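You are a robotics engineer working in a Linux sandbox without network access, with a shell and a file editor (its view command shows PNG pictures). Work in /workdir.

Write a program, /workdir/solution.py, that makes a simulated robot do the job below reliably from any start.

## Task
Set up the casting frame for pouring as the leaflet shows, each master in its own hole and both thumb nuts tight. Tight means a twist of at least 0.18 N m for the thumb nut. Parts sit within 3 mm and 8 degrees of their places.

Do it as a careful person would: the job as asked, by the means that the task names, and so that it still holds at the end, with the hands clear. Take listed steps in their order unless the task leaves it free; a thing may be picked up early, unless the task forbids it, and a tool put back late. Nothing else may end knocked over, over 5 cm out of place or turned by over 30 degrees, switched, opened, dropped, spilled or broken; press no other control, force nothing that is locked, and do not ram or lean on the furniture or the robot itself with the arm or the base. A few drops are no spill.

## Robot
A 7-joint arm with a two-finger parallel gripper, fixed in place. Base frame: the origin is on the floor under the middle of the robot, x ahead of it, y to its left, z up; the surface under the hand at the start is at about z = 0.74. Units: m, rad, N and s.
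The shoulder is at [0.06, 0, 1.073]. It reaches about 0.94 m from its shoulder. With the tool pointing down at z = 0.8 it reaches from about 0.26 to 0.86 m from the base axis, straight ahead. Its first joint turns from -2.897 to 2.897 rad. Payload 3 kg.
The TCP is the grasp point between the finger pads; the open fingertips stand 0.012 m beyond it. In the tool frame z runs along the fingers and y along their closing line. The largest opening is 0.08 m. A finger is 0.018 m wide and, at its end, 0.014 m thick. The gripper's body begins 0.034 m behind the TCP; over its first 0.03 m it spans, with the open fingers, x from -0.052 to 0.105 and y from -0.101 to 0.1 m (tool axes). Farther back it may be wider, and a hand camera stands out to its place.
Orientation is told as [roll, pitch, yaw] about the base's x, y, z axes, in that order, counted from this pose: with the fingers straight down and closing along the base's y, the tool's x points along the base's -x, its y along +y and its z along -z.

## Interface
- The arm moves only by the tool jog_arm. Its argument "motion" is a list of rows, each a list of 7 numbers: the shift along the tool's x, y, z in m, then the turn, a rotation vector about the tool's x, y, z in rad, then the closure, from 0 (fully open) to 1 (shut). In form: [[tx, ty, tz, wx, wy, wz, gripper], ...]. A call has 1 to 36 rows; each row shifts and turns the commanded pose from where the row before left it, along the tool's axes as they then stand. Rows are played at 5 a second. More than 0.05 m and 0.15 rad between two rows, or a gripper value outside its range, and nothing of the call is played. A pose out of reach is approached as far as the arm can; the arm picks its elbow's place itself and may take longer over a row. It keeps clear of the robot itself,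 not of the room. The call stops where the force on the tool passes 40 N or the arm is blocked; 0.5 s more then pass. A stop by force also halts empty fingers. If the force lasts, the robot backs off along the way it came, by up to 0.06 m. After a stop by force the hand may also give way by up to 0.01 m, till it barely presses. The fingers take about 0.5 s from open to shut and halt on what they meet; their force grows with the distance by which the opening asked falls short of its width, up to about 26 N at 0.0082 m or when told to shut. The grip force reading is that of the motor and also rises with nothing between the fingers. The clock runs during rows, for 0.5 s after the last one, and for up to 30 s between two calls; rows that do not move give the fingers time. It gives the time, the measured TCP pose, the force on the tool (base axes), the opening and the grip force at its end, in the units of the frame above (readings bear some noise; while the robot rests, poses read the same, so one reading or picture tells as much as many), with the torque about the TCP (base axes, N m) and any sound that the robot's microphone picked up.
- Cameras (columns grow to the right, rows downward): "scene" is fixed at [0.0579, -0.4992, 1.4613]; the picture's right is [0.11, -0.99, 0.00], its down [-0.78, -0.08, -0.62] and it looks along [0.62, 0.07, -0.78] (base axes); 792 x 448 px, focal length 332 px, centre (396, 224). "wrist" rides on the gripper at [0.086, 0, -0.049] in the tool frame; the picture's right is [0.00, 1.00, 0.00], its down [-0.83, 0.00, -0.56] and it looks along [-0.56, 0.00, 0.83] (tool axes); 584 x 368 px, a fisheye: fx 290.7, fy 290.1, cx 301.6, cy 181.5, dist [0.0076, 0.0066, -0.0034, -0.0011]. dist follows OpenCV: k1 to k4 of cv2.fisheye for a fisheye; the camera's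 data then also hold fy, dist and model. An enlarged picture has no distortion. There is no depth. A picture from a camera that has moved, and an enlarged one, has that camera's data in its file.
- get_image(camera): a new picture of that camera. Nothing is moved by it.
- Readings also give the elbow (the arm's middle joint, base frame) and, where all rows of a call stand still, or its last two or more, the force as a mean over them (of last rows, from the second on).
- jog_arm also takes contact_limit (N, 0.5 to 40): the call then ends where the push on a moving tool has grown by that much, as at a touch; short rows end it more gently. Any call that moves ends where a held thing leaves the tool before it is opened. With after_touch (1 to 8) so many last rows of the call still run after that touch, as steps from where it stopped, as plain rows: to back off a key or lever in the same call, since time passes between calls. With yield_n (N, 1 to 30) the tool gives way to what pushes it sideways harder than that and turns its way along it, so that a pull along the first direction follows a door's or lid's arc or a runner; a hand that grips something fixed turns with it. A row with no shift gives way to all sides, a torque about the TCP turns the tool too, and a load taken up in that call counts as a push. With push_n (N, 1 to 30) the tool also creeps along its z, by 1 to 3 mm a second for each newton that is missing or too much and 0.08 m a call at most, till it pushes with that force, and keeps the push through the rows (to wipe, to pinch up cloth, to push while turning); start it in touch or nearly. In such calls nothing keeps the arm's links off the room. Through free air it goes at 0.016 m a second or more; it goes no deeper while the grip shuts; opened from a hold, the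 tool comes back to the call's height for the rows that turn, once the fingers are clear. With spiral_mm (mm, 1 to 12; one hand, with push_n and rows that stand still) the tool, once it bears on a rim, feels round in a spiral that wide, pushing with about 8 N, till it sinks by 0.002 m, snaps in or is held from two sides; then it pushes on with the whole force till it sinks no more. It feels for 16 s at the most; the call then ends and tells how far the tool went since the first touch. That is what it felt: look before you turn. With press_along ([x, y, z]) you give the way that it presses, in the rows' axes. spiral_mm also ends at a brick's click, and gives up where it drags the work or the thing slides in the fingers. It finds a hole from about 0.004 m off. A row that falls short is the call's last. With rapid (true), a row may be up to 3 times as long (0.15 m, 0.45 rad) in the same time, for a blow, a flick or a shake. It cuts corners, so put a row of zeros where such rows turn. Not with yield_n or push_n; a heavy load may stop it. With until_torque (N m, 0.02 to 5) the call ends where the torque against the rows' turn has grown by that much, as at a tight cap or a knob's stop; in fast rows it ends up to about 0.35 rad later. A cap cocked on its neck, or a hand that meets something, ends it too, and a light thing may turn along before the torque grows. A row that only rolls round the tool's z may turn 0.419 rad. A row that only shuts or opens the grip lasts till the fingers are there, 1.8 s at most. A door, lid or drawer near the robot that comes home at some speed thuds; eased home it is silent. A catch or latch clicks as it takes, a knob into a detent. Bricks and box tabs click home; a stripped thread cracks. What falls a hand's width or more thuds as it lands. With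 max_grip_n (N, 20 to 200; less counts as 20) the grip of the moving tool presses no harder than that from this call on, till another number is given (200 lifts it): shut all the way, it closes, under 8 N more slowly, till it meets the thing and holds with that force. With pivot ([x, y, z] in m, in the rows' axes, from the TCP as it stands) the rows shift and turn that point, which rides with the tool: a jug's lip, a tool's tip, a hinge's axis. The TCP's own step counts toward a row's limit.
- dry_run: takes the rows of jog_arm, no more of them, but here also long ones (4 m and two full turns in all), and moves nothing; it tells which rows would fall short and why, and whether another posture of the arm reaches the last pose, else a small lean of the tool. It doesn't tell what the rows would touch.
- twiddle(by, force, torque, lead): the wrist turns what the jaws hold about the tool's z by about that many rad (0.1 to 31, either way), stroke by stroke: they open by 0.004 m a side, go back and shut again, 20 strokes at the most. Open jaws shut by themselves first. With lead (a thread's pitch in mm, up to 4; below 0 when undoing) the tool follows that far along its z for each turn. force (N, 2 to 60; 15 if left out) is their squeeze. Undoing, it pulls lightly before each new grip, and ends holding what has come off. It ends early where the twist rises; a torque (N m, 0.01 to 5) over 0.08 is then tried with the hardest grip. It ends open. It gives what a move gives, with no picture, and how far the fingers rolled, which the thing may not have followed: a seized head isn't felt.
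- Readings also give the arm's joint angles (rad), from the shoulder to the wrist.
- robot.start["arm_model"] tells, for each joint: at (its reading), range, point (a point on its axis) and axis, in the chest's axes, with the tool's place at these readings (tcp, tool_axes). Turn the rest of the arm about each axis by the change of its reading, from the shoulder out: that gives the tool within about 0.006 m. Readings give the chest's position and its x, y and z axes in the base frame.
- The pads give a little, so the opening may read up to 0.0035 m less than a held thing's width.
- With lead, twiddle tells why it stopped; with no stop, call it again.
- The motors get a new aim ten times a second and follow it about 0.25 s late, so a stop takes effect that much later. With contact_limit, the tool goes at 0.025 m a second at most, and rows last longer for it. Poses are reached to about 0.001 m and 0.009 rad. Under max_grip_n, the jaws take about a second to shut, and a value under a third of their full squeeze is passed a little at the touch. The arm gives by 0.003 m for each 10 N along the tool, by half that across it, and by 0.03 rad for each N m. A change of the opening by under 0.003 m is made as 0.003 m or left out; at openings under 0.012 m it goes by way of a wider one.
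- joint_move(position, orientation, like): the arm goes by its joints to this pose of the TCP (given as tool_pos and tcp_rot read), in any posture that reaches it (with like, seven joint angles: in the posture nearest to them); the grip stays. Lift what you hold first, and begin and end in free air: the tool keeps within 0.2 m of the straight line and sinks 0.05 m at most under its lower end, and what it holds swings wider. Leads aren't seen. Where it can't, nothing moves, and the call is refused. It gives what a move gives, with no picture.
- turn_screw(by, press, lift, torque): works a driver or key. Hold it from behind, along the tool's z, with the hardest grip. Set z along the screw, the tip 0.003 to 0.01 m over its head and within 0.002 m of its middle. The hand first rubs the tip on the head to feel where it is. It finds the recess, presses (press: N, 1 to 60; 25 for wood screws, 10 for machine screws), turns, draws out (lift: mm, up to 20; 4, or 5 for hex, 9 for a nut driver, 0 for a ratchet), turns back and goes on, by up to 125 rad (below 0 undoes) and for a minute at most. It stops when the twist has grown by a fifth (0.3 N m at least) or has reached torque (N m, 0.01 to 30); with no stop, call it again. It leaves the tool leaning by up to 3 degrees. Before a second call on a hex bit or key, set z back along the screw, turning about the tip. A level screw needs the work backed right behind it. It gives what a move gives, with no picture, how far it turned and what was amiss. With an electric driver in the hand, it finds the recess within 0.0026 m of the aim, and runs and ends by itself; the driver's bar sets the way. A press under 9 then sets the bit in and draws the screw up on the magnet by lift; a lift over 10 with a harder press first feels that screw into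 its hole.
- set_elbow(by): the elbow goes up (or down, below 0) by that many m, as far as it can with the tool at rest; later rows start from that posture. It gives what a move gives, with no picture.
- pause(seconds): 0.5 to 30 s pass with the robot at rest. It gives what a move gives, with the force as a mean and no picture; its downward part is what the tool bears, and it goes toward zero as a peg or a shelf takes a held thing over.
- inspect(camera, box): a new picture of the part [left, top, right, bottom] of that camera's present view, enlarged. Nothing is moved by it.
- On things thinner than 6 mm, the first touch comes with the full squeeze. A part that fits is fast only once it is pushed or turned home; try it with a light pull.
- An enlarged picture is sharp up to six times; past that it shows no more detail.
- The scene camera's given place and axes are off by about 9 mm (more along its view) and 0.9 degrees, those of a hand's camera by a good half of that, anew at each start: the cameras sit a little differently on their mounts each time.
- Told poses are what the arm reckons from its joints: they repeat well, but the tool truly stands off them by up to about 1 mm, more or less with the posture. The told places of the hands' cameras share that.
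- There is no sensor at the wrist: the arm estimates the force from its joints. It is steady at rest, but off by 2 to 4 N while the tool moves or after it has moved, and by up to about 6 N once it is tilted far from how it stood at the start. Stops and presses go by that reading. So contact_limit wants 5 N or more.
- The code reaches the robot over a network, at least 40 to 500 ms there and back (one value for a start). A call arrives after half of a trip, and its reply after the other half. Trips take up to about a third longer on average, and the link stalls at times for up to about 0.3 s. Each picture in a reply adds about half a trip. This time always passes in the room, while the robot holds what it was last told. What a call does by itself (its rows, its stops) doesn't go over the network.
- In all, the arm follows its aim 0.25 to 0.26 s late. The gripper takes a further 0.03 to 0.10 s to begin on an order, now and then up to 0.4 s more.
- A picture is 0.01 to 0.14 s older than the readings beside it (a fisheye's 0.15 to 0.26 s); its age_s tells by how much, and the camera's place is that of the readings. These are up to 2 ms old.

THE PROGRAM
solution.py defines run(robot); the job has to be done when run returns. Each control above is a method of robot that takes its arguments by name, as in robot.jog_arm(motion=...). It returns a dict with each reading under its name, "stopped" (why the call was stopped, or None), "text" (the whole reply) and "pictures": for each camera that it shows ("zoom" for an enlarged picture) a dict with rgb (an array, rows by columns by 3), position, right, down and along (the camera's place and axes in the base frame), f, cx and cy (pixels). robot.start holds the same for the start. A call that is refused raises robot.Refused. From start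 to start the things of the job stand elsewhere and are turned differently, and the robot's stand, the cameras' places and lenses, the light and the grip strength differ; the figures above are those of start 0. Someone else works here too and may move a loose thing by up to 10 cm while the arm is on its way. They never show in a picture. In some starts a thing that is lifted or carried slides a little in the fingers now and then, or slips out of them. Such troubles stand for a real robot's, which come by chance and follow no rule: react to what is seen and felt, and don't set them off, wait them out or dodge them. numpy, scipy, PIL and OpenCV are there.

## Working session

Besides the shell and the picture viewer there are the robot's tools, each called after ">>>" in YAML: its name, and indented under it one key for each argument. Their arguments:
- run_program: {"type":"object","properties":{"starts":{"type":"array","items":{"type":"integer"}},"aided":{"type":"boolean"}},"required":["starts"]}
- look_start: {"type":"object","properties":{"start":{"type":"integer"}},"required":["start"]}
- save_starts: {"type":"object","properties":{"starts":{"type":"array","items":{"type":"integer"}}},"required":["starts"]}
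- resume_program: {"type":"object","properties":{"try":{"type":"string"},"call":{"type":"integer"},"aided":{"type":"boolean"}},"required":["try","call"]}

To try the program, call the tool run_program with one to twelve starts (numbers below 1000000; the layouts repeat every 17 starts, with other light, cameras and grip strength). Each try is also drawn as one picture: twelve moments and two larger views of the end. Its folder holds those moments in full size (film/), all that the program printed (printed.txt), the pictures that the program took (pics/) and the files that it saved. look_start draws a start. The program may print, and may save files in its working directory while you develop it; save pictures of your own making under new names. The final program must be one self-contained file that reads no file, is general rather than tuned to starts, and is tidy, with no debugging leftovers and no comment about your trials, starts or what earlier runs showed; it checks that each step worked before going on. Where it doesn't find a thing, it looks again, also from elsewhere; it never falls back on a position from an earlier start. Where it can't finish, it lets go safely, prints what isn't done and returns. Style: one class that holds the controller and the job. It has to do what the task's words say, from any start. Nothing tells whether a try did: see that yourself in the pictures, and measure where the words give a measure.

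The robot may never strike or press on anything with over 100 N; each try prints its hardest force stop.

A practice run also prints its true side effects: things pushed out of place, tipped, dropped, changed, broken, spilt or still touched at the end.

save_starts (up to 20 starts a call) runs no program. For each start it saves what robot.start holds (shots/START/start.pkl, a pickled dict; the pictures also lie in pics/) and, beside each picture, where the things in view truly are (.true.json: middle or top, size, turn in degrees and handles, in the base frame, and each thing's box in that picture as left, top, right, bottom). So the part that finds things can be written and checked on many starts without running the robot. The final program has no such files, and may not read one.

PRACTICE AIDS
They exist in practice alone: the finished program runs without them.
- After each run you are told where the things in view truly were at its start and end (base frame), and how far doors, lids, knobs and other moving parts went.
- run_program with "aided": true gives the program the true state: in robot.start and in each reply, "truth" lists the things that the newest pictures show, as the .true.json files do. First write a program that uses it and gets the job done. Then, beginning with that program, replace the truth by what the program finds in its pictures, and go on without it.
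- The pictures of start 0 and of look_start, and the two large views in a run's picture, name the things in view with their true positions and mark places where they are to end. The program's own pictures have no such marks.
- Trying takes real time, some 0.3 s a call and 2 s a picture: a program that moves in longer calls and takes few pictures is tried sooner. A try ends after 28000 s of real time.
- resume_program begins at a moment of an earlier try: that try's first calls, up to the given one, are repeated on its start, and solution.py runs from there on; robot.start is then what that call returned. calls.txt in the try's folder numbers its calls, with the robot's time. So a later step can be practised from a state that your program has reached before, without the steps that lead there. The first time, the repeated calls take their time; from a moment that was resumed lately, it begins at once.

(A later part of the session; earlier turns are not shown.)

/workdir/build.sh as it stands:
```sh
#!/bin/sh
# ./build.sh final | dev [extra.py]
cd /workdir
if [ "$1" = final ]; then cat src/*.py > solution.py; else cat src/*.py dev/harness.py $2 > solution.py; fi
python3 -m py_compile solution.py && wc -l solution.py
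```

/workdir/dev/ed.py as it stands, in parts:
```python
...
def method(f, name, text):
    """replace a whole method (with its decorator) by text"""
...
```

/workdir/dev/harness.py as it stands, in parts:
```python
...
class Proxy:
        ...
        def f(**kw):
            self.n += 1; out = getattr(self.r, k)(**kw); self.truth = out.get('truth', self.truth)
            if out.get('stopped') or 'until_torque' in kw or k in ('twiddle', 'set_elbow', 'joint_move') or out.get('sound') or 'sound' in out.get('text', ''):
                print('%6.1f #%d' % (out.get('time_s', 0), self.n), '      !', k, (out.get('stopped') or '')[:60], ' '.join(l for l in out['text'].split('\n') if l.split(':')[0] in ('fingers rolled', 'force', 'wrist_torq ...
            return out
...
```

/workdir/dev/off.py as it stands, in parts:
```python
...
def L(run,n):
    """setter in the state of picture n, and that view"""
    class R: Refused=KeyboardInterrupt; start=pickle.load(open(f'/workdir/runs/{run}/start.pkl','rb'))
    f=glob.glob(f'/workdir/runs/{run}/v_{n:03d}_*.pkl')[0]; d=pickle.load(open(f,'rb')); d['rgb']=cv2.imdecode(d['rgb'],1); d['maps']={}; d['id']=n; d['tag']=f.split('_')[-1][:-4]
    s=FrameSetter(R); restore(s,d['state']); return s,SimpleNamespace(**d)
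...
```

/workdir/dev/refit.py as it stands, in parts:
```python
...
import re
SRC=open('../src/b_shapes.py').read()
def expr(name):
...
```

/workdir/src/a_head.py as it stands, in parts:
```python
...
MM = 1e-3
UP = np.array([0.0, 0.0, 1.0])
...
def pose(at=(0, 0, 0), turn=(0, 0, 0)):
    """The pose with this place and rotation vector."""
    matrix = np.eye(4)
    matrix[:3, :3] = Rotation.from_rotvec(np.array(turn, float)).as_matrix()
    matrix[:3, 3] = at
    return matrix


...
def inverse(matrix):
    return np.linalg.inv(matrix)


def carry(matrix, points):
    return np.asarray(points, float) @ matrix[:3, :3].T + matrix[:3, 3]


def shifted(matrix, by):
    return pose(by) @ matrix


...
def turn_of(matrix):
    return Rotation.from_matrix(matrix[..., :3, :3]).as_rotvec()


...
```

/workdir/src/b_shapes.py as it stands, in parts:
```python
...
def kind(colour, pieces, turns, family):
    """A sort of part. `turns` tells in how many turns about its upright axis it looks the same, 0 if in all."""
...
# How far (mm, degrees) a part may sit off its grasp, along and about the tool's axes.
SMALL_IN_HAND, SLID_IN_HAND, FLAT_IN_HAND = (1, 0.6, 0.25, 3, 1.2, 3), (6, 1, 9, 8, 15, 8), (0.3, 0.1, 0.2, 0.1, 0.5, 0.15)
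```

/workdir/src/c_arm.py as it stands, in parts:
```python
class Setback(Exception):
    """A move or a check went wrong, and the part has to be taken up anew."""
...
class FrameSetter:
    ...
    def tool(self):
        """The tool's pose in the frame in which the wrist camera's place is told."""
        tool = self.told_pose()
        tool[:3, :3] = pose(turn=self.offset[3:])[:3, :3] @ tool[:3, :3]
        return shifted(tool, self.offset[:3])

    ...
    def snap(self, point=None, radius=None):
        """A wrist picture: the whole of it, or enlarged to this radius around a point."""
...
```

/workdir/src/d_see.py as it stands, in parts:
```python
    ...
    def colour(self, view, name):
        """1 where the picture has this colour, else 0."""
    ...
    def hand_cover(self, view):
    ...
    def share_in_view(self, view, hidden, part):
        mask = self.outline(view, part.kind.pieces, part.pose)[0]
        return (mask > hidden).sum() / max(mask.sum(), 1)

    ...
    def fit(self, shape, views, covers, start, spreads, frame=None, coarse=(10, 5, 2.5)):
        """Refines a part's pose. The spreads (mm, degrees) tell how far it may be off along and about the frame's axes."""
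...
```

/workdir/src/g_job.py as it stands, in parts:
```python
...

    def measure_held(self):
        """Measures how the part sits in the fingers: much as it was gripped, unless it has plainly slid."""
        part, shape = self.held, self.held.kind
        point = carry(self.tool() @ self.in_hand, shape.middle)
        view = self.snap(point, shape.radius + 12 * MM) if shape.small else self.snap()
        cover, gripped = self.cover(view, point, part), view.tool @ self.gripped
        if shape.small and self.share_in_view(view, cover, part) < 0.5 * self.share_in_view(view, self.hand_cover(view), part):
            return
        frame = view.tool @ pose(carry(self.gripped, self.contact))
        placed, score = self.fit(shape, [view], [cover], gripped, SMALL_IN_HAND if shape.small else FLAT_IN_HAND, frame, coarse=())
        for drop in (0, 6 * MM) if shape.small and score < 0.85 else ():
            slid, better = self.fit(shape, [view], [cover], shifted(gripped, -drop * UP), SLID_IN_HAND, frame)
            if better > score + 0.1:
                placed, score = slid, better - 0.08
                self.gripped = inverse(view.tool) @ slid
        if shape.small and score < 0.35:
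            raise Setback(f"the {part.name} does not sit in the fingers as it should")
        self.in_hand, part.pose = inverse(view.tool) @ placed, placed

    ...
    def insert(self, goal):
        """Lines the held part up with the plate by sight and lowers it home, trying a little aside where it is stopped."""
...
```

View /workdir/m.png

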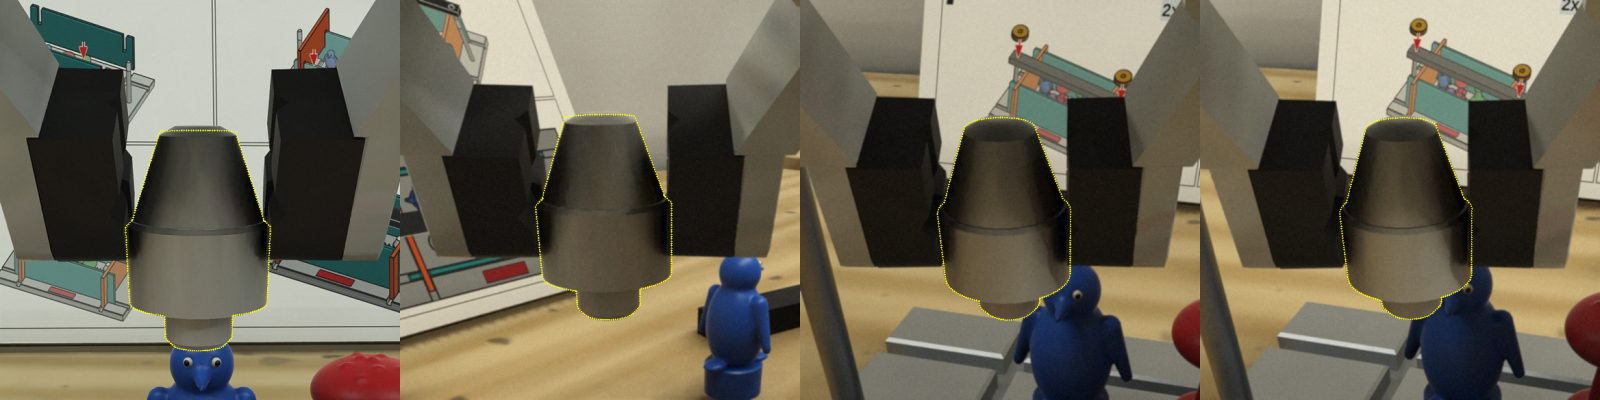

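```bash
cd /workdir && python3 - <<'E'
import sys; sys.path.insert(0,'/workdir/dev'); from ed import *
method('g_job.py','measure_held','''    def is_pinched(self, shape, in_hand):
        """Whether a part at this pose in the hand would be as wide between the pads as they are open."""
        x, y, z = carry(in_hand, shape.skin).T
        between = y[(np.abs(x) < 10 * MM) & (np.abs(z - 3 * MM) < 10 * MM)]
        return len(between) > 0 and abs(np.ptp(between) - MM - self.reading["width"]) < 4 * MM

    def measure_held(self):
        """Measures how the part sits in the fingers: much as it was gripped, unless it has plainly slid."""
        part, shape = self.held, self.held.kind
        point = carry(self.tool() @ self.in_hand, shape.middle)
        view = self.snap(point, shape.radius + 12 * MM) if shape.small else self.snap()
        cover, gripped = self.cover(view, point, part), view.tool @ self.gripped
        if shape.small and self.share_in_view(view, cover, part) < 0.5 * self.share_in_view(view, self.hand_cover(view), part):
            return
        frame = view.tool @ pose(carry(self.gripped, self.contact))
        placed, score = self.fit(shape, [view], [cover], gripped, SMALL_IN_HAND if shape.small else FLAT_IN_HAND, frame, coarse=())
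        if shape.small and score < 0.85:
            fits = [self.fit(shape, [view], [cover], shifted(gripped, -drop * MM * UP), spreads, frame, coarse) for drop, spreads, coarse in SLIDES]
            slid, better = max(fits, key=lambda fit: fit[1] * self.is_pinched(shape, inverse(view.tool) @ fit[0]))
            if better > score + 0.1 and self.is_pinched(shape, inverse(view.tool) @ slid):
                placed, score, self.gripped = slid, better - 0.08, inverse(view.tool) @ slid
        if shape.small and score < 0.35:
            raise Setback(f"the {part.name} does not sit in the fingers as it should")
        self.in_hand, part.pose = inverse(view.tool) @ placed, placed
''')
sub('b_shapes.py','''SMALL_IN_HAND, SLID_IN_HAND, FLAT_IN_HAND = (1, 0.6, 0.25, 3, 1.2, 3), (6, 1, 9, 8, 15, 8), (0.3, 0.1, 0.2, 0.1, 0.5, 0.15)
''','''SMALL_IN_HAND, FLAT_IN_HAND = (1, 0.6, 0.25, 3, 1.2, 3), (0.3, 0.1, 0.2, 0.1, 0.5, 0.15)
# The searches for a part that has slid: how far (mm) below its grasp each starts, its spreads, and its coarse passes by colour.
SLIDES = [(drop, (6, 1, 9, 8, 15, 8), (10, 5, 2.5)) for drop in (0, 6)] + [(drop, (1.5, 1, 2, 4, 4, 4), ()) for drop in np.arange(1.5, 11, 1.5)]
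''')
E
cd dev && cat > t83.py <<'E'
from off import *
import re
from multiprocessing import Pool
def one(f):
    run=f.split('/')[-2]; n=int(f.split('/')[-1].split('_')[1]); s,v=L(run,n)
    if s.held is None or not s.held.kind.small or s.gripped is None: return
    s.reading=dict(s.reading,width=v.opening); s.snap=lambda *a:v; s.tool=lambda:v.tool
    g0=s.gripped.copy(); part=s.held; pin=s.is_pinched(part.kind,g0)
    try: s.measure_held()
    except Setback as e: return run,n,part.name,pin,'SETBACK'
    if s.gripped is not g0 and not np.allclose(s.gripped,g0) or not pin:
        fr=pose(carry(g0,s.contact)); m=inverse(fr)@s.gripped@inverse(g0)@fr
        return run,n,part.name,pin,'%s %s'%(m[:3,3]*1e3,np.degrees(turn_of(m)))
    return ()
F=sorted(f for r in ('024','027','029','031') for f in glob.glob(f'/workdir/runs/{r}*/v_*measureheld.pkl'))
with Pool(4) as p: R=p.map(one,F)
print(sum(r is not None for r in R))
for r in R:
    if r: print(*r)
E
nproc; time python3 t83.py
```

```text
2
291
027_start1004 107 cat True [-0.06  0.78 -0.53] [-3.32 -0.18 -1.48]
027_start1010 64 cone True [0.15 0.33 1.87] [  0.75 -12.36   1.67]
027_start1010 168 cone True [-2.62  0.32  3.41] [ 2.01 -1.13  0.77]
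027_start1010 183 cone True [-0.95  0.25  1.73] [-0.57  1.07 -0.5 ]
027_start1010 339 cat True [ 0.06 -0.24 -0.7 ] [-14.25   0.32   0.02]
027_start353 171 cat True [ 1.06  0.63 -1.07] [13.39 -1.26  1.81]
029_start1005 118 cat True [ 0.86  1.07 -0.68] [14.13 -1.54  2.71]
031_start1021 28 cone True [-1.22  0.02  1.13] [-0.39  0.82 -0.32]
031_start1021 66 pawn True [ 0.09 -0.09 -0.18] [ 3.3  -0.07 -0.71]
031_start1021 110 cat True [ 0.28  0.78 -0.67] [-3.9  -0.56 -1.67]
031_start1024 110 cat True [-2.35  0.97  2.3 ] [-11.17   2.14  -8.89]
031_start1024 131 cat True [ 0.16  0.97 -0.75] [14.98 -1.09  0.8 ]
031_start1026 72 cone True [0.91 0.15 2.62] [0.62 1.8  0.5 ]
031_start1026 132 cat True [ 0.27  0.91 -0.25] [-4.24 -0.48 -1.49]
031_start1028 150 rabbit True [-1.58  0.81  2.08] [-2.51  3.62  3.06]
031_start1028 177 cat True [-0.48 -1.04 -0.14] [1.73 0.15 0.97]
031_start1029 112 cat True [-0.12 -0.73 -0.6 ] [ 4.96 -0.18  3.18]
031_start1036 114 cat True [-0.57  0.3  -0.03] [-12.21   0.68   5.72]
real	0m10.717s
user	0m18.848s
sys	0m0.369s
```

```bash
cd /workdir && cp -r src bak/c12_2 && ./build.sh dev
```

```text
2025 solution.py
```

>>> run_program:
  starts: [1020,1022,1023,1025,1027,1030,1031,1032,1033,1034,1035]

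```text
start 1020: the program ran to its end; ended at 1648 s after 854 calls; force stops 0; side effects: none; picture: runs/032_start1020/film.png
truly, at the start (base frame, m): casting plate middle [0.638, -0.043, 0.794], turned -88.0 degrees; locating cone middle [0.802, -0.122, 0.754], turned 135.0 degrees; owl master middle [0.618, -0.555, 0.77], turned 51.0 degrees; cat master middle [0.567, -0.214, 0.768], turned -113.0 degrees; rabbit master middle [0.501, -0.138, 0.767], turned 132.0 degrees; penguin master middle [0.784, -0.413, 0.767], turned -34.0 degrees; mushroom master middle [0.739, -0.293, 0.765], turned -140.0 degrees; pawn master middle [0.707, -0.37, 0.769], turned -22.0 degrees; locating cone middle [0.665, -0.511, 0.754], turned 177.0 degrees; long wall middle [0.657, 0.231, 0.782], turned -101.0 degrees; short wall middle [0.563, 0.25, 0.782], turned -101.0 degrees; long wall middle [0.704, 0.221, 0.782], turned -101.0 degrees; short wall middle [0.61, 0.24, 0.782], turned -101.0 degrees; clamp bar middle [0.457, -0.367, 0.746], turned 107.0 degrees; thumb nut middle [0.457, 0.14, 0.747], turned 84.0 degrees; thumb nut middle [0.802, -0.056, 0.747], turned 137.0 degrees
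truly, at the end (base frame, m): casting plate middle [0.635, -0.042, 0.794], turned -88.0 degrees; owl master middle [0.613, -0.025, 0.779], turned -89.0 degrees; cat master middle [0.617, -0.063, 0.777], turned -88.0 degrees; rabbit master middle [0.619, -0.097, 0.776], turned -88.0 degrees; penguin master middle [0.653, 0.013, 0.777], turned -88.0 degrees; mushroom master middle [0.654, -0.024, 0.774], turned -88.0 degrees; pawn master middle [0.655, -0.059, 0.779], turned 58.0 degrees; locating cone middle [0.613, 0.011, 0.764], turned -172.0 degrees; long wall middle [0.59, -0.043, 0.785], turned -88.0 degrees; short wall middle [0.638, -0.121, 0.785], turned -178.0 degrees; long wall middle [0.68, -0.04, 0.785], turned -88.0 degrees; short wall middle [0.632, 0.037, 0.785], turned -178.0 degrees; clamp bar middle [0.635, -0.042, 0.827], turned -88.0 degrees; thumb nut middle [0.639, -0.148, 0.84], turned -21.0 degrees; thumb nut middle [0.631, 0.064, 0.84], turned 103.0 degrees; wall holder middle [0.634, 0.236, 0.75], turned -101.0 degrees
The casting frame is set up.

start 1022: the program ran to its end; ended at 1885 s after 1006 calls; force stops 0; side effects: none; picture: runs/032_start1022/film.png
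truly, at the start (base frame, m): casting plate middle [0.754, -0.118, 0.794], turned 0.0 degrees; locating cone middle [0.464, -0.407, 0.754], turned -129.0 degrees; owl master middle [0.513, -0.228, 0.77], turned 154.0 degrees; cat master middle [0.583, -0.457, 0.768], turned -13.0 degrees; rabbit master middle [0.764, -0.38, 0.767], turned 102.0 degrees; penguin master middle [0.49, -0.044, 0.767], turned -159.0 degrees; mushroom master middle [0.677, -0.465, 0.765], turned -29.0 degrees; pawn master middle [0.557, -0.1, 0.769], turned 117.0 degrees; locating cone middle [0.868, -0.228, 0.754], turned -2.0 degrees; long wall middle [0.691, 0.286, 0.782], turned -85.0 degrees; short wall middle [0.595, 0.278, 0.782], turned -85.0 degrees; long wall middle [0.739, 0.289, 0.782], turned -85.0 degrees; short wall middle [0.643, 0.282, 0.782], turned -85.0 degrees; clamp bar middle [0.802, -0.42, 0.746], turned -98.0 degrees; thumb nut middle [0.767, -0.003, 0.747], turned -49.0 degrees; thumb nut middle [0.574, 0.028, 0.747], turned -119.0 degrees
truly, at the end (base frame, m): casting plate middle [0.727, -0.116, 0.794], turned 1.0 degrees; locating cone middle [0.78, -0.096, 0.764], turned -84.0 degrees; owl master middle [0.709, -0.138, 0.779], turned 0.0 degrees; cat master middle [0.747, -0.135, 0.777], turned 2.0 degrees; rabbit master middle [0.781, -0.133, 0.776], turned 1.0 degrees; penguin master middle [0.672, -0.097, 0.777], turned 1.0 degrees; mushroom master middle [0.709, -0.097, 0.774], turned 2.0 degrees; pawn master middle [0.744, -0.096, 0.779], turned 133.0 degrees; locating cone middle [0.673, -0.137, 0.764], turned 63.0 degrees; long wall middle [0.727, -0.161, 0.785], turned -179.0 degrees; short wall middle [0.805, -0.115, 0.785], turned -89.0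 degrees; long wall middle [0.726, -0.071, 0.785], turned -179.0 degrees; short wall middle [0.648, -0.117, 0.785], turned -89.0 degrees; clamp bar middle [0.726, -0.116, 0.827], turned 1.0 degrees; thumb nut middle [0.621, -0.118, 0.84], turned -5.0 degrees; thumb nut middle [0.833, -0.115, 0.84], turned 179.0 degrees
Trying again: the short wall slipped out of the fingers.
The casting frame is set up.

start 1023: the program ran to its end; ended at 1848 s after 865 calls; force stops 0; side effects: none; picture: runs/032_start1023/film.png
truly, at the start (base frame, m): casting plate middle [0.615, -0.086, 0.794], turned -95.0 degrees; locating cone middle [0.525, -0.406, 0.754], turned 168.0 degrees; owl master middle [0.368, -0.259, 0.77], turned -138.0 degrees; cat master middle [0.795, -0.327, 0.768], turned 70.0 degrees; rabbit master middle [0.785, -0.168, 0.767], turned 171.0 degrees; penguin master middle [0.494, -0.25, 0.767], turned 12.0 degrees; mushroom master middle [0.799, -0.394, 0.765], turned -170.0 degrees; pawn master middle [0.46, -0.327, 0.769], turned -146.0 degrees; locating cone middle [0.679, -0.301, 0.754], turned 116.0 degrees; long wall middle [0.659, 0.18, 0.782], turned -82.0 degrees; short wall middle [0.564, 0.167, 0.782], turned -82.0 degrees; long wall middle [0.707, 0.186, 0.782], turned -82.0 degrees; short wall middle [0.611, 0.174, 0.782], turned -82.0 degrees; clamp bar middle [0.721, -0.35, 0.746], turned -107.0 degrees; thumb nut middle [0.475, 0.122, 0.747], turned 61.0 degrees; thumb nut middle [0.764, -0.038, 0.747], turned -89.0 degrees
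truly, at the end (base frame, m): casting plate middle [0.605, -0.08, 0.794], turned -95.0 degrees; locating cone middle [0.62, -0.135, 0.764], turned -145.0 degrees; owl master middle [0.586, -0.06, 0.779], turned -95.0 degrees; cat master middle [0.585, -0.098, 0.777], turned -96.0 degrees; rabbit master middle [0.583, -0.132, 0.776], turned -96.0 degrees; penguin master middle [0.631, -0.028, 0.777], turned -95.0 degrees; mushroom master middle [0.627, -0.065, 0.774], turned -97.0 degrees; pawn master middle [0.624, -0.099, 0.779], turned -67.0 degrees; locating cone middle [0.59, -0.024, 0.764], turned -50.0 degrees; long wall middle [0.65, -0.084, 0.785], turned -95.0 degrees; short wall middle [0.612, -0.001, 0.785], turned 175.0 degrees; long wall middle [0.56, -0.076, 0.785], turned -95.0 degrees; short wall middle [0.598, -0.159, 0.785], turned 175.0 degrees; clamp bar middle [0.605, -0.08, 0.827], turned -95.0 degrees; thumb nut middle [0.596, -0.186, 0.84], turned -39.0 degrees; thumb nut middle [0.615, 0.026, 0.84], turned -140.0 degrees
The casting frame is set up.

start 1025: the program ran to its end; ended at 2128 s after 1045 calls; force stops 0; side effects: none; picture: runs/032_start1025/film.png
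truly, at the start (base frame, m): casting plate middle [0.662, 0.012, 0.794], turned -90.0 degrees; locating cone middle [0.808, -0.177, 0.754], turned -7.0 degrees; owl master middle [0.711, -0.381, 0.77], turned -104.0 degrees; cat master middle [0.82, 0.038, 0.768], turned 178.0 degrees; rabbit master middle [0.754, -0.173, 0.767], turned 79.0 degrees; penguin master middle [0.521, -0.36, 0.767], turned -77.0 degrees; mushroom master middle [0.522, 0.008, 0.765], turned -35.0 degrees; pawn master middle [0.516, -0.064, 0.769], turned -99.0 degrees; locating cone middle [0.698, -0.251, 0.754], turned -103.0 degrees; long wall middle [0.659, 0.33, 0.782], turned -103.0 degrees; short wall middle [0.566, 0.351, 0.782], turned -103.0 degrees; long wall middle [0.706, 0.319, 0.782], turned -103.0 degrees; short wall middle [0.612, 0.34, 0.782], turned -103.0 degrees; clamp bar middle [0.434, -0.218, 0.746], turned 52.0 degrees; thumb nut middle [0.776, 0.148, 0.747], turned 65.0 degrees; thumb nut middle [0.552, 0.109, 0.747], turned -62.0 degrees
truly, at the end (base frame, m): casting plate middle [0.657, 0.014, 0.794], turned -90.0 degrees; owl master middle [0.636, 0.032, 0.779], turned -89.0 degrees; cat master middle [0.638, -0.006, 0.777], turned -90.0 degrees; rabbit master middle [0.639, -0.04, 0.776], turned -90.0 degrees; penguin master middle [0.678, 0.068, 0.777], turned -90.0 degrees; mushroom master middle [0.677, 0.031, 0.774], turned -88.0 degrees; pawn master middle [0.677, -0.004, 0.779], turned -54.0 degrees; locating cone middle [0.637, 0.068, 0.764], turned -83.0 degrees; long wall middle [0.612, 0.014, 0.785], turned -90.0 degrees; short wall middle [0.657, -0.065, 0.785], turned -180.0 degrees; long wall middle [0.702, 0.015, 0.785], turned -90.0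 degrees; short wall middle [0.657, 0.093, 0.785], turned -180.0 degrees; clamp bar middle [0.657, 0.014, 0.827], turned 90.0 degrees; thumb nut middle [0.657, 0.12, 0.84], turned 84.0 degrees; thumb nut middle [0.657, -0.092, 0.84], turned -102.0 degrees; casting frame leaflet middle [0.958, 0.071, 0.873], turned -88.0 degrees
Trying again: the mushroom has been moved.
Trying again: the mushroom slipped out of the fingers.
Trying again: the thumb nut slipped out of the fingers.
Trying again: the thumb nut slipped out of the fingers.
The casting frame is set up.

start 1027: the program ran to its end; ended at 1832 s after 978 calls; force stops 0; side effects: none; picture: runs/032_start1027/film.png
truly, at the start (base frame, m): casting plate middle [0.656, -0.209, 0.794], turned -94.0 degrees; locating cone middle [0.449, -0.32, 0.754], turned 143.0 degrees; owl master middle [0.437, -0.472, 0.77], turned -94.0 degrees; cat master middle [0.468, -0.194, 0.768], turned -139.0 degrees; rabbit master middle [0.808, -0.281, 0.767], turned -177.0 degrees; penguin master middle [0.721, -0.371, 0.767], turned -4.0 degrees; mushroom master middle [0.668, -0.6, 0.752], turned -73.0 degrees; pawn master middle [0.799, -0.13, 0.769], turned -44.0 degrees; locating cone middle [0.805, -0.383, 0.754], turned 156.0 degrees; long wall middle [0.689, 0.101, 0.782], turned -125.0 degrees; short wall middle [0.61, 0.157, 0.782], turned -125.0 degrees; long wall middle [0.728, 0.073, 0.782], turned -125.0 degrees; short wall middle [0.649, 0.129, 0.782], turned -125.0 degrees; clamp bar middle [0.734, -0.531, 0.746], turned -105.0 degrees; thumb nut middle [0.803, -0.214, 0.747], turned 35.0 degrees; thumb nut middle [0.532, -0.242, 0.747], turned -161.0 degrees
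truly, at the end (base frame, m): casting plate middle [0.65, -0.201, 0.794], turned -95.0 degrees; locating cone middle [0.666, -0.256, 0.764], turned -163.0 degrees; owl master middle [0.63, -0.181, 0.779], turned -94.0 degrees; cat master middle [0.63, -0.219, 0.777], turned -95.0 degrees; rabbit master middle [0.628, -0.253, 0.776], turned -94.0 degrees; penguin master middle [0.675, -0.149, 0.777], turned -95.0 degrees; mushroom master middle [0.671, -0.185, 0.774], turned -93.0 degrees; pawn master middle [0.668, -0.22, 0.779], turned -3.0 degrees; locating cone middle [0.634, -0.146, 0.764], turned -174.0 degrees; long wall middle [0.605, -0.198, 0.785], turned 85.0 degrees; short wall middle [0.644, -0.28, 0.785], turned 176.0 degrees; long wall middle [0.695, -0.205, 0.785], turned -95.0 degrees; short wall middle [0.656, -0.123, 0.785], turned 175.0 degrees; clamp bar middle [0.65, -0.201, 0.827], turned -95.0 degrees; thumb nut middle [0.641, -0.307, 0.84], turned -59.0 degrees; thumb nut middle [0.658, -0.095, 0.84], turned 102.0 degrees
The casting frame is set up.

start 1030: the program ran to its end; ended at 1186 s after 727 calls; force stops 0; side effects: none; picture: runs/032_start1030/film.png
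truly, at the start (base frame, m): casting plate middle [0.66, 0.015, 0.794], turned -90.0 degrees; locating cone middle [0.771, -0.011, 0.754], turned 167.0 degrees; owl master middle [0.472, -0.331, 0.77], turned 154.0 degrees; cat master middle [0.797, -0.376, 0.768], turned -157.0 degrees; rabbit master middle [0.663, -0.385, 0.767], turned -173.0 degrees; penguin master middle [0.413, -0.107, 0.767], turned 104.0 degrees; mushroom master middle [0.71, -0.185, 0.765], turned 97.0 degrees; pawn master middle [0.557, 0.133, 0.769], turned -100.0 degrees; locating cone middle [0.455, -0.062, 0.754], turned -78.0 degrees; long wall middle [0.551, 0.304, 0.782], turned -89.0 degrees; short wall middle [0.455, 0.303, 0.782], turned -89.0 degrees; long wall middle [0.599, 0.304, 0.782], turned -89.0 degrees; short wall middle [0.503, 0.303, 0.782], turned -89.0 degrees; clamp bar middle [0.824, -0.295, 0.746], turned -168.0 degrees; thumb nut middle [0.513, 0.045, 0.747], turned -144.0 degrees; thumb nut middle [0.403, 0.047, 0.747], turned -72.0 degrees
truly, at the end (base frame, m): casting plate middle [0.66, 0.015, 0.794], turned -90.0 degrees; locating cone middle [0.64, 0.069, 0.764], turned 164.0 degrees; owl master middle [0.639, 0.033, 0.779], turned -88.0 degrees; cat master middle [0.641, -0.005, 0.777], turned -90.0 degrees; rabbit master middle [0.642, -0.039, 0.776], turned -89.0 degrees; penguin master middle [0.421, -0.322, 0.767], turned 165.0 degrees; mushroom master middle [0.701, 0.017, 0.767], turned -153.0 degrees; pawn master middle [0.68, -0.003, 0.779], turned -71.0 degrees; locating cone middle [0.68, -0.039, 0.764], turned -58.0 degrees; long wall middle [0.551, 0.304, 0.782], turned -89.0 degrees; short wall middle [0.455, 0.303, 0.782], turned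 -89.0 degrees; long wall middle [0.716, 0.122, 0.762], turned -105.0 degrees; short wall middle [0.503, 0.303, 0.782], turned -89.0 degrees; clamp bar middle [0.824, -0.295, 0.746], turned -168.0 degrees; thumb nut middle [0.513, 0.045, 0.747], turned -144.0 degrees; thumb nut middle [0.403, 0.047, 0.747], turned -72.0 degrees
Trying again: the long wall slipped out of the fingers.
Trying again: the penguin is not where it was.
Stopped, since the penguin could not be put in its place. Not done: placing the penguin, placing the long wall, placing the long wall, placing the short wall, placing the short wall, placing the clamp bar, placing the thumb nut, placing the thumb nut, tightening the nuts.

start 1031: the program ran to its end; ended at 2158 s after 894 calls; force stops 0; side effects: none; picture: runs/032_start1031/film.png
truly, at the start (base frame, m): casting plate middle [0.65, 0.17, 0.794], turned -93.0 degrees; locating cone middle [0.59, -0.261, 0.754], turned -68.0 degrees; owl master middle [0.503, -0.068, 0.77], turned 154.0 degrees; cat master middle [0.478, -0.134, 0.768], turned 126.0 degrees; rabbit master middle [0.796, -0.067, 0.767], turned 166.0 degrees; penguin master middle [0.812, 0.19, 0.767], turned -168.0 degrees; mushroom master middle [0.84, -0.002, 0.765], turned -6.0 degrees; pawn master middle [0.372, 0.048, 0.769], turned 99.0 degrees; locating cone middle [0.753, 0.034, 0.754], turned 174.0 degrees; long wall middle [0.683, 0.446, 0.782], turned -89.0 degrees; short wall middle [0.587, 0.444, 0.782], turned -89.0 degrees; long wall middle [0.731, 0.447, 0.782], turned -89.0 degrees; short wall middle [0.635, 0.445, 0.782], turned -89.0 degrees; clamp bar middle [0.741, -0.143, 0.746], turned 91.0 degrees; thumb nut middle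 [0.496, 0.018, 0.747], turned -69.0 degrees; thumb nut middle [0.449, 0.274, 0.747], turned 123.0 degrees
truly, at the end (base frame, m): casting plate middle [0.648, 0.17, 0.794], turned -93.0 degrees; locating cone middle [0.631, 0.225, 0.764], turned 126.0 degrees; owl master middle [0.628, 0.189, 0.779], turned -93.0 degrees; cat master middle [0.629, 0.151, 0.777], turned -94.0 degrees; rabbit master middle [0.628, 0.117, 0.776], turned -94.0 degrees; penguin master middle [0.671, 0.223, 0.777], turned -93.0 degrees; mushroom master middle [0.669, 0.186, 0.774], turned -92.0 degrees; pawn master middle [0.667, 0.151, 0.779], turned 117.0 degrees; locating cone middle [0.666, 0.115, 0.764], turned -124.0 degrees; long wall middle [0.603, 0.172, 0.785], turned -93.0 degrees; short wall middle [0.652, 0.248, 0.785], turned 177.0 degrees; long wall middle [0.693, 0.168, 0.785], turned 87.0 degrees; short wall middle [0.645, 0.091, 0.785], turned 177.0 degrees; clamp bar middle [0.648, 0.17, 0.827], turned 87.0 degrees; thumb nut middle [0.653, 0.276, 0.84], turned -127.0 degrees; thumb nut middle [0.643, 0.064, 0.84], turned 97.0 degrees
Trying again: the mushroom has been moved.
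The casting frame is set up.

start 1032: the program ran to its end; ended at 1747 s after 902 calls; force stops 0; side effects: none; picture: runs/032_start1032/film.png
truly, at the start (base frame, m): casting plate middle [0.646, -0.008, 0.794], turned -82.0 degrees; locating cone middle [0.531, -0.169, 0.754], turned 23.0 degrees; owl master middle [0.443, -0.327, 0.77], turned 7.0 degrees; cat master middle [0.822, -0.238, 0.768], turned -14.0 degrees; rabbit master middle [0.752, -0.292, 0.767], turned -142.0 degrees; penguin master middle [0.499, -0.079, 0.767], turned 81.0 degrees; mushroom master middle [0.468, -0.25, 0.765], turned -37.0 degrees; pawn master middle [0.451, -0.377, 0.769], turned 140.0 degrees; locating cone middle [0.826, -0.073, 0.754], turned -94.0 degrees; long wall middle [0.623, 0.287, 0.782], turned -58.0 degrees; short wall middle [0.542, 0.236, 0.782], turned -58.0 degrees; long wall middle [0.663, 0.313, 0.782], turned -58.0 degrees; short wall middle [0.582, 0.261, 0.782], turned -58.0 degrees; clamp bar middle [0.847, -0.33, 0.746], turned -6.0 degrees; thumb nut middle [0.817, 0.06, 0.747], turned 153.0 degrees; thumb nut middle [0.711, -0.207, 0.747], turned 69.0 degrees
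truly, at the end (base frame, m): casting plate middle [0.643, -0.007, 0.794], turned -82.0 degrees; locating cone middle [0.67, -0.058, 0.764], turned 77.0 degrees; owl master middle [0.62, 0.008, 0.779], turned -82.0 degrees; cat master middle [0.627, -0.03, 0.777], turned -82.0 degrees; rabbit master middle [0.633, -0.063, 0.776], turned -82.0 degrees; penguin master middle [0.657, 0.049, 0.777], turned -82.0 degrees; mushroom master middle [0.661, 0.012, 0.774], turned -82.0 degrees; pawn master middle [0.666, -0.023, 0.779], turned -134.0 degrees; locating cone middle [0.616, 0.043, 0.764], turned -73.0 degrees; long wall middle [0.599, -0.013, 0.785], turned -82.0 degrees; short wall middle [0.633, 0.071, 0.785], turned -172.0 degrees; long wall middle [0.688, -0.001, 0.785], turned 98.0 degrees; short wall middle [0.654, -0.085, 0.785], turned -172.0 degrees; clamp bar middle [0.643, -0.008, 0.827], turned 98.0 degrees; thumb nut middle [0.629, 0.098, 0.84], turned 108.0 degrees; thumb nut middle [0.657, -0.112, 0.84], turned 91.0 degrees
Trying again: the long wall slipped out of the fingers.
Trying again: the thumb nut slipped out of the fingers.
The casting frame is set up.

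start 1033: the program ran to its end; ended at 2296 s after 1168 calls; force stops 0; side effects: none; picture: runs/032_start1033/film.png
truly, at the start (base frame, m): casting plate middle [0.676, -0.02, 0.794], turned 1.0 degrees; locating cone middle [0.417, -0.141, 0.754], turned -150.0 degrees; owl master middle [0.476, -0.336, 0.77], turned -102.0 degrees; cat master middle [0.606, -0.16, 0.768], turned 109.0 degrees; rabbit master middle [0.691, -0.141, 0.767], turned -5.0 degrees; penguin master middle [0.5, -0.226, 0.767], turned -172.0 degrees; mushroom master middle [0.775, -0.15, 0.765], turned -152.0 degrees; pawn master middle [0.509, -0.007, 0.769], turned 36.0 degrees; locating cone middle [0.694, -0.184, 0.754], turned 125.0 degrees; long wall middle [0.712, 0.268, 0.782], turned -94.0 degrees; short wall middle [0.616, 0.274, 0.782], turned -94.0 degrees; long wall middle [0.76, 0.265, 0.782], turned -94.0 degrees; short wall middle [0.664, 0.271, 0.782], turned -94.0 degrees; clamp bar middle [0.805, -0.389, 0.746], turned 49.0 degrees; thumb nut middle [0.525, -0.149, 0.747], turned 13.0 degrees; thumb nut middle [0.777, -0.218, 0.747], turned -70.0 degrees
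truly, at the end (base frame, m): casting plate middle [0.67, -0.017, 0.794], turned 2.0 degrees; locating cone middle [0.617, -0.039, 0.764], turned 119.0 degrees; owl master middle [0.653, -0.039, 0.779], turned 2.0 degrees; cat master middle [0.691, -0.035, 0.777], turned 4.0 degrees; rabbit master middle [0.724, -0.033, 0.776], turned 2.0 degrees; penguin master middle [0.615, 0.002, 0.777], turned 2.0 degrees; mushroom master middle [0.652, 0.002, 0.774], turned 3.0 degrees; pawn master middle [0.688, 0.003, 0.779], turned 26.0 degrees; locating cone middle [0.724, 0.005, 0.764], turned -165.0 degrees; long wall middle [0.669, 0.028, 0.785], turned -178.0 degrees; short wall middle [0.591, -0.02, 0.785], turned -88.0 degrees; long wall middle [0.671, -0.062, 0.785], turned -178.0 degrees; short wall middle [0.749, -0.014, 0.785], turned -88.0 degrees; clamp bar middle [0.671, -0.017, 0.827], turned 2.0 degrees; thumb nut middle [0.776, -0.014, 0.84], turned -16.0 degrees; thumb nut middle [0.564, -0.02, 0.84], turned -97.0 degrees
Trying again: the long wall does not go home.
The casting frame is set up.

start 1034: the program ran to its end; ended at 2117 s after 1091 calls; force stops 0; side effects: none; picture: runs/032_start1034/film.png
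truly, at the start (base frame, m): casting plate middle [0.67, -0.035, 0.794], turned -89.0 degrees; locating cone middle [0.776, -0.112, 0.754], turned 45.0 degrees; owl master middle [0.797, -0.187, 0.77], turned -37.0 degrees; cat master middle [0.469, -0.145, 0.768], turned 74.0 degrees; rabbit master middle [0.54, -0.467, 0.767], turned -61.0 degrees; penguin master middle [0.737, -0.223, 0.767], turned 44.0 degrees; mushroom master middle [0.766, -0.281, 0.765], turned -170.0 degrees; pawn master middle [0.679, -0.456, 0.769], turned -173.0 degrees; locating cone middle [0.538, -0.147, 0.754], turned -59.0 degrees; long wall middle [0.678, 0.269, 0.782], turned -119.0 degrees; short wall middle [0.594, 0.316, 0.782], turned -119.0 degrees; long wall middle [0.719, 0.245, 0.782], turned -119.0 degrees; short wall middle [0.636, 0.292, 0.782], turned -119.0 degrees; clamp bar middle [0.766, -0.432, 0.746], turned -102.0 degrees; thumb nut middle [0.45, -0.004, 0.747], turned -59.0 degrees; thumb nut middle [0.449, -0.075, 0.747], turned -58.0 degrees
truly, at the end (base frame, m): casting plate middle [0.667, -0.032, 0.794], turned -89.0 degrees; locating cone middle [0.646, 0.021, 0.764], turned 71.0 degrees; owl master middle [0.646, -0.015, 0.779], turned -87.0 degrees; cat master middle [0.649, -0.053, 0.777], turned -86.0 degrees; rabbit master middle [0.65, -0.087, 0.776], turned -89.0 degrees; penguin master middle [0.686, 0.022, 0.777], turned -88.0 degrees; mushroom master middle [0.687, -0.015, 0.774], turned -89.0 degrees; pawn master middle [0.687, -0.05, 0.779], turned -97.0 degrees; long wall middle [0.622, -0.033, 0.785], turned 91.0 degrees; short wall middle [0.668, -0.111, 0.785], turned -179.0 degrees; long wall middle [0.712, -0.031, 0.785],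 turned -89.0 degrees; short wall middle [0.666, 0.047, 0.785], turned -179.0 degrees; clamp bar middle [0.667, -0.032, 0.827], turned 91.0 degrees; thumb nut middle [0.665, 0.074, 0.84], turned -76.0 degrees; thumb nut middle [0.669, -0.138, 0.84], turned -122.0 degrees; casting frame leaflet middle [0.953, -0.103, 0.873], turned -91.0 degrees
Trying again: the rabbit does not sit in the fingers as it should.
Trying again: the rabbit slipped out of the fingers.
Trying again: the long wall slipped out of the fingers.
The casting frame is set up.

start 1035: the program ran to its end; ended at 1839 s after 891 calls; force stops 0; side effects: none; picture: runs/032_start1035/film.png
truly, at the start (base frame, m): casting plate middle [0.625, -0.065, 0.794], turned -9.0 degrees; locating cone middle [0.408, -0.277, 0.754], turned 35.0 degrees; owl master middle [0.547, -0.483, 0.77], turned 131.0 degrees; cat master middle [0.603, -0.474, 0.768], turned -30.0 degrees; rabbit master middle [0.44, -0.18, 0.767], turned 66.0 degrees; penguin master middle [0.781, -0.238, 0.767], turned 106.0 degrees; mushroom master middle [0.794, -0.367, 0.765], turned -153.0 degrees; pawn master middle [0.509, -0.189, 0.769], turned 72.0 degrees; locating cone middle [0.435, -0.068, 0.754], turned 130.0 degrees; long wall middle [0.678, 0.195, 0.782], turned -74.0 degrees; short wall middle [0.586, 0.169, 0.782], turned -74.0 degrees; long wall middle [0.725, 0.208, 0.782], turned -74.0 degrees; short wall middle [0.632, 0.182, 0.782], turned -74.0 degrees; clamp bar middle [0.715, -0.325, 0.746], turned -90.0 degrees; thumb nut middle [0.462, 0.075, 0.747], turned -101.0 degrees; thumb nut middle [0.793, -0.005, 0.747], turned -31.0 degrees
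truly, at the end (base frame, m): casting plate middle [0.623, -0.066, 0.794], turned -9.0 degrees; locating cone middle [0.679, -0.054, 0.764], turned 82.0 degrees; owl master middle [0.602, -0.083, 0.779], turned -9.0 degrees; cat master middle [0.64, -0.087, 0.777], turned -8.0 degrees; rabbit master middle [0.674, -0.091, 0.776], turned -9.0 degrees; penguin master middle [0.573, -0.037, 0.777], turned -9.0 degrees; mushroom master middle [0.609, -0.043, 0.774], turned -10.0 degrees; pawn master middle [0.644, -0.049, 0.779], turned 88.0 degrees; locating cone middle [0.566, -0.077, 0.764], turned -158.0 degrees; long wall middle [0.616, -0.11, 0.785], turned 171.0 degrees; short wall middle [0.545, -0.054, 0.785], turned -99.0 degrees; long wall middle [0.63, -0.021, 0.785], turned 171.0 degrees; short wall middle [0.701, -0.077, 0.785], turned -99.0 degrees; clamp bar middle [0.623, -0.066, 0.827], turned -8.0 degrees; thumb nut middle [0.518, -0.05, 0.84], turned -153.0 degrees; thumb nut middle [0.728, -0.082, 0.84], turned -83.0 degrees
Trying again: the cone has been moved.
The casting frame is set up.
```

```bash
cd /workdir && cut -c1-190 runs/032_start1030/log.txt | grep -v " lower False\|fit_plate\|empty_hand\|is_home True\| fit v" | awk '$1>560' | head -120
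```

```text
 561.1 #336  ===== owl move 1 6 real 684
 570.2 #342  fit_anew v110 [638.9 31.8 749.5 y-87.8 t0.3] 0.87
 570.2 #342  ===== cat move 0 7 real 694
 582.8 #348  fit_anew v113 [797.1 -374.6 739.5 y-154.6 t0.0] 0.73
 582.8 #348  plan_placing at [ 1.3 -4.2 54.1] pitch 12 w 12.4 goal [638.8 -3.8 749.4 y-90.0 t0.0]
 598.6 #358  pick width 13.2 force [0.2, -1.8, -0.7] [ 8.5 -2.9 55.1] [ -15.8    4.3 -149.6]
 603.6 #360  measure_held [ 8.6  2.3 54.7] [ -14.7   10.5 -149.8]
 610.0 #366  measure_held [ 8.5  2.4 54.6] [ -14.3   10.7 -150.3]
 615.5 #370       ! jog_arm stopped in row 12: the force on the tool changed by as much  force: [-3.2, -3.1, 1.1] wrist_torque: [0.04, -0.27, -0.1] width: 0.013
 615.5 #370  insert [0.1 0.3 0.2 y0.1 t0.3]
 621.0 #374  ===== cat move 1 7 real 738
 629.3 #380  fit_anew v121 [638.5 -4.0 749.8 y-89.3 t0.3] 0.87
 629.3 #380  ===== review
 638.6 #386  review []
 638.6 #386  ===== long wall move 0 8 real 760
 648.6 #392  fit_anew v127 [597.4 303.1 745.8 y90.5 t0.2] 0.88
 648.6 #392  plan_placing at [ 9.  0. 68.] pitch 0 w 6.0 goal [704.4 13.6 748.2 y89.9 t0.0]
 664.7 #402  pick width 5.5 force [1.0, 0.6, -0.3] [ 9.6  0.  67.9] [ 0.  -0.2  0. ]
 667.3 #403       ! jog_arm stopped in row 10: the held thing left the tool; the command force: [1.1, -0.2, -0.1] wrist_torque: [-0.01, 0.07, 0.01] width: 0.0
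 667.3 #403  SETBACK in travel the long wall slipped out of the fingers
 700.3 #431  spot_parts v131 missing [] tilted ['long wall[680.2 129.7 757.9 y74.9 t86.0]']
 700.3 #431  ===== review
 718.0 #437  review []
 718.0 #437  ===== penguin move 2 2 real 839
 727.0 #443  fit_anew v147 [679.1 67.6 749.4 y-90.7 t0.3] 0.00
 727.0 #443  SETBACK in advance the penguin is not where it was
 759.8 #471  spot_parts v150 missing [] tilted ['penguin[781.6 -18.3 753.9 y-100.7 t96.7]', 'long wall[680.4 130.0 758.7 y74.8 t86.7]']
 759.8 #471  ===== review
 778.9 #477  review []
 778.9 #477  ===== penguin move 3 2 real 898
 788.4 #483  fit_anew v166 [782.1 -18.1 754.3 y-100.0 t97.2] 0.87
 788.4 #483  plan_parking penguin at [-6.1  7.2  7.1] pitch 97 w 19.8 goal [443.9 -313.6 754.1 y-55.0 t97.2]
 805.9 #493  pick width 18.7 force [0.4, -0.9, 0.9] [-8.   0.1  8.5] [104.3 -47.9 -92.3]
 811.9 #495  measure_held [-7.8  0.7  9. ] [103.7 -46.2 -92. ]
 818.4 #499       ! jog_arm stopped in row 9: the force on the tool changed by as much a force: [1.5, -0.9, 0.0] wrist_torque: [-0.01, 0.23, 0.18] width: 0.0187
 824.7 #503  set_down 
 824.7 #503  ===== penguin move 4 2 real 927
 833.4 #509  fit_anew v171 [444.2 -314.0 753.6 y-56.5 t96.2] 0.92
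 833.4 #509  plan_parking penguin at [-4.6  3.5 23.5] pitch 69 w 23.3 goal [468.1 -461.9 740.5 y-134.4 t12.0]
 853.1 #519  pick width 22.3 force [-1.2, -0.6, 1.7] [-19.6  -0.5  14.2] [  80.4  -31.4 -116.4]
 858.7 #521  measure_held [-19.5  -0.3  14.2] [  80.2  -31.5 -116.6]
 864.7 #525       ! jog_arm stopped in row 6: the force on the tool changed by as much a force: [2.3, 1.4, 0.5] wrist_torque: [-0.32, 0.18, 0.25] width: 0.0223
 873.7 #530  set_down 
 873.7 #530  ===== penguin move 5 2 real 964
 883.2 #536  fit_anew v176 [444.0 -451.6 753.7 y126.1 t97.5] 0.86
 883.2 #536  plan_parking penguin at [-6.5 -7.4 29. ] pitch 41 w 23.5 goal [420.0 -322.0 739.4 y-15.0 t0.0]
 899.9 #546  pick width 22.9 force [-2.6, -1.8, -1.0] [11.1 -0.  28.9] [-17.4  38.4 -46.7]
 908.4 #549  measure_held [11.5  0.3 28.8] [-17.3  38.6 -48.3]
 915.6 #554       ! jog_arm stopped in row 7: the force on the tool changed by as much a force: [-1.5, -0.9, 0.5] wrist_torque: [-0.25, -0.25, -0.07] width: 0.0229
 921.4 #558  set_down 
 921.4 #558  ===== penguin move 6 2 real 998
 931.5 #564  fit_anew v181 [419.4 -322.3 739.6 y-14.7 t0.0] 0.89
 931.5 #564  plan_parking penguin at [-0.2  0.8 30.1] pitch 0 w 30.4 goal [456.0 -458.0 739.4 y60.0 t0.0]
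 946.3 #574  pick width 29.4 force [-0.3, -1.9, -0.2] [-0.9  0.2 29.8] [-0.  -0.  89.7]
 950.7 #576  measure_held [-0.3  0.3 29.6] [ 0.1 -0.  89.3]
 958.2 #581       ! jog_arm stopped in row 8: the force on the tool changed by as much a force: [1.8, -2.6, -0.2] wrist_torque: [0.18, 0.13, -0.16] width: 0.0294
 963.9 #585  set_down 
 963.9 #585  ===== penguin move 7 2 real 1026
 973.1 #591  fit_anew v186 [456.4 -458.6 739.7 y59.9 t0.0] 0.88
 973.1 #591  plan_parking penguin at [-0.2  0.8 30.1] pitch 0 w 30.4 goal [420.0 -322.0 739.4 y60.0 t0.0]
 990.1 #601  pick width 29.4 force [-0.2, -1.2, -1.4] [-1.1  0.1 30.1] [-0.3 -0.  90.2]
 993.5 #603  measure_held [-0.9  0.1 29.8] [-0.5  0.2 90.1]
1000.9 #608       ! jog_arm stopped in row 7: the force on the tool changed by as much a force: [1.3, 0.4, 1.2] wrist_torque: [-0.01, 0.2, -0.27] width: 0.0294
1006.8 #612  set_down 
1006.8 #612  ===== penguin move 8 2 real 1056
1015.0 #616       ! joint_move  force: [1.1, 0.2, 0.5] wrist_torque: [-0.07, 0.17, 0.03] width: 0.0514 joint angles: [-0.81, -0.038, 0.042, 2.445, -0.122, 0.792, -0.948]
1015.0 #616  change_posture 
1023.3 #622  fit_anew v191 [420.3 -322.3 739.8 y60.0 t0.0] 0.92
1023.3 #622  plan_parking penguin at [-0.2  0.8 30.1] pitch 0 w 30.4 goal [440.0 -462.0 739.4 y60.0 t0.0]
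1039.8 #632  pick width 29.4 force [0.8, 0.5, -1.1] [-0.2  0.2 30.7] [ 0.1  0.1 89.9]
1043.1 #634  measure_held [ 0.2  0.2 30.5] [ 0.1  0.2 89.7]
1050.3 #639       ! jog_arm stopped in row 7: the force on the tool changed by as much a force: [-0.5, -1.3, -0.2] wrist_torque: [0.03, 0.07, 0.02] width: 0.0294
1055.9 #643  set_down 
1055.9 #643  ===== penguin move 9 2 real 1090
1065.0 #649  fit_anew v196 [440.3 -462.2 739.6 y60.3 t0.0] 0.94
1065.0 #649  plan_parking penguin at [ 1.9  0.9 27.2] pitch 0 w 26.3 goal [420.0 -322.0 739.4 y135.0 t0.0]
1079.9 #659  pick width 25.2 force [-0.8, -1.0, -0.7] [-2.6  0.3 27.6] [ -0.3   0.2 164.8]
1084.2 #661  measure_held [-2.5  0.7 27.3] [ -0.1  -0.8 164.4]
1091.8 #666       ! jog_arm stopped in row 8: the force on the tool changed by as much a force: [1.0, -0.3, -0.6] wrist_torque: [-0.09, 0.2, -0.14] width: 0.0252
1097.8 #670  set_down 
1097.8 #670  ===== penguin move 10 2 real 1125
1107.4 #676  fit_anew v201 [420.7 -322.4 739.8 y135.5 t0.1] 0.96
1107.4 #676  plan_parking penguin at [ 1.9  0.9 27.2] pitch 0 w 26.3 goal [400.0 -462.0 739.4 y135.0 t0.0]
1123.8 #686  pick width 25.2 force [1.8, 0.4, -2.7] [-1.7  0.3 28.2] [  0.3  -0.  164.8]
1127.2 #688  measure_held [-1.6  0.3 27.9] [  0.3   1.2 164.9]
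1134.7 #693       ! jog_arm stopped in row 8: the force on the tool changed by as much a force: [0.2, -0.4, 1.3] wrist_torque: [-0.08, 0.11, 0.06] width: 0.0252
1140.8 #697  set_down 
1140.8 #697  ===== penguin move 11 2 real 1155
1150.1 #703  fit_anew v206 [400.0 -462.9 739.8 y134.8 t0.0] 0.96
1150.1 #703  plan_parking penguin at [-2.2  0.9 27.3] pitch 0 w 25.9 goal [420.0 -322.0 739.4 y165.0 t0.0]
1166.2 #713  pick width 24.8 force [-0.1, -1.0, -1.7] [ 2.1  0.1 27.6] [   0.1   -0.7 -165.1]
1169.5 #715  measure_held [ 2.6  0.6 27.5] [   0.4    0.1 -164.6]
1176.5 #720       ! jog_arm stopped in row 6: the force on the tool changed by as much a force: [-1.1, -1.8, 0.1] wrist_torque: [0.16, 0.06, 0.08] width: 0.0248
1182.6 #724  set_down 
1182.6 #724  ===== penguin move 12 2 real 1186
1182.6 #724  ===== stand_clear
1186.3 #727  stand_clear 
1186.3 #727  END real 1188
```

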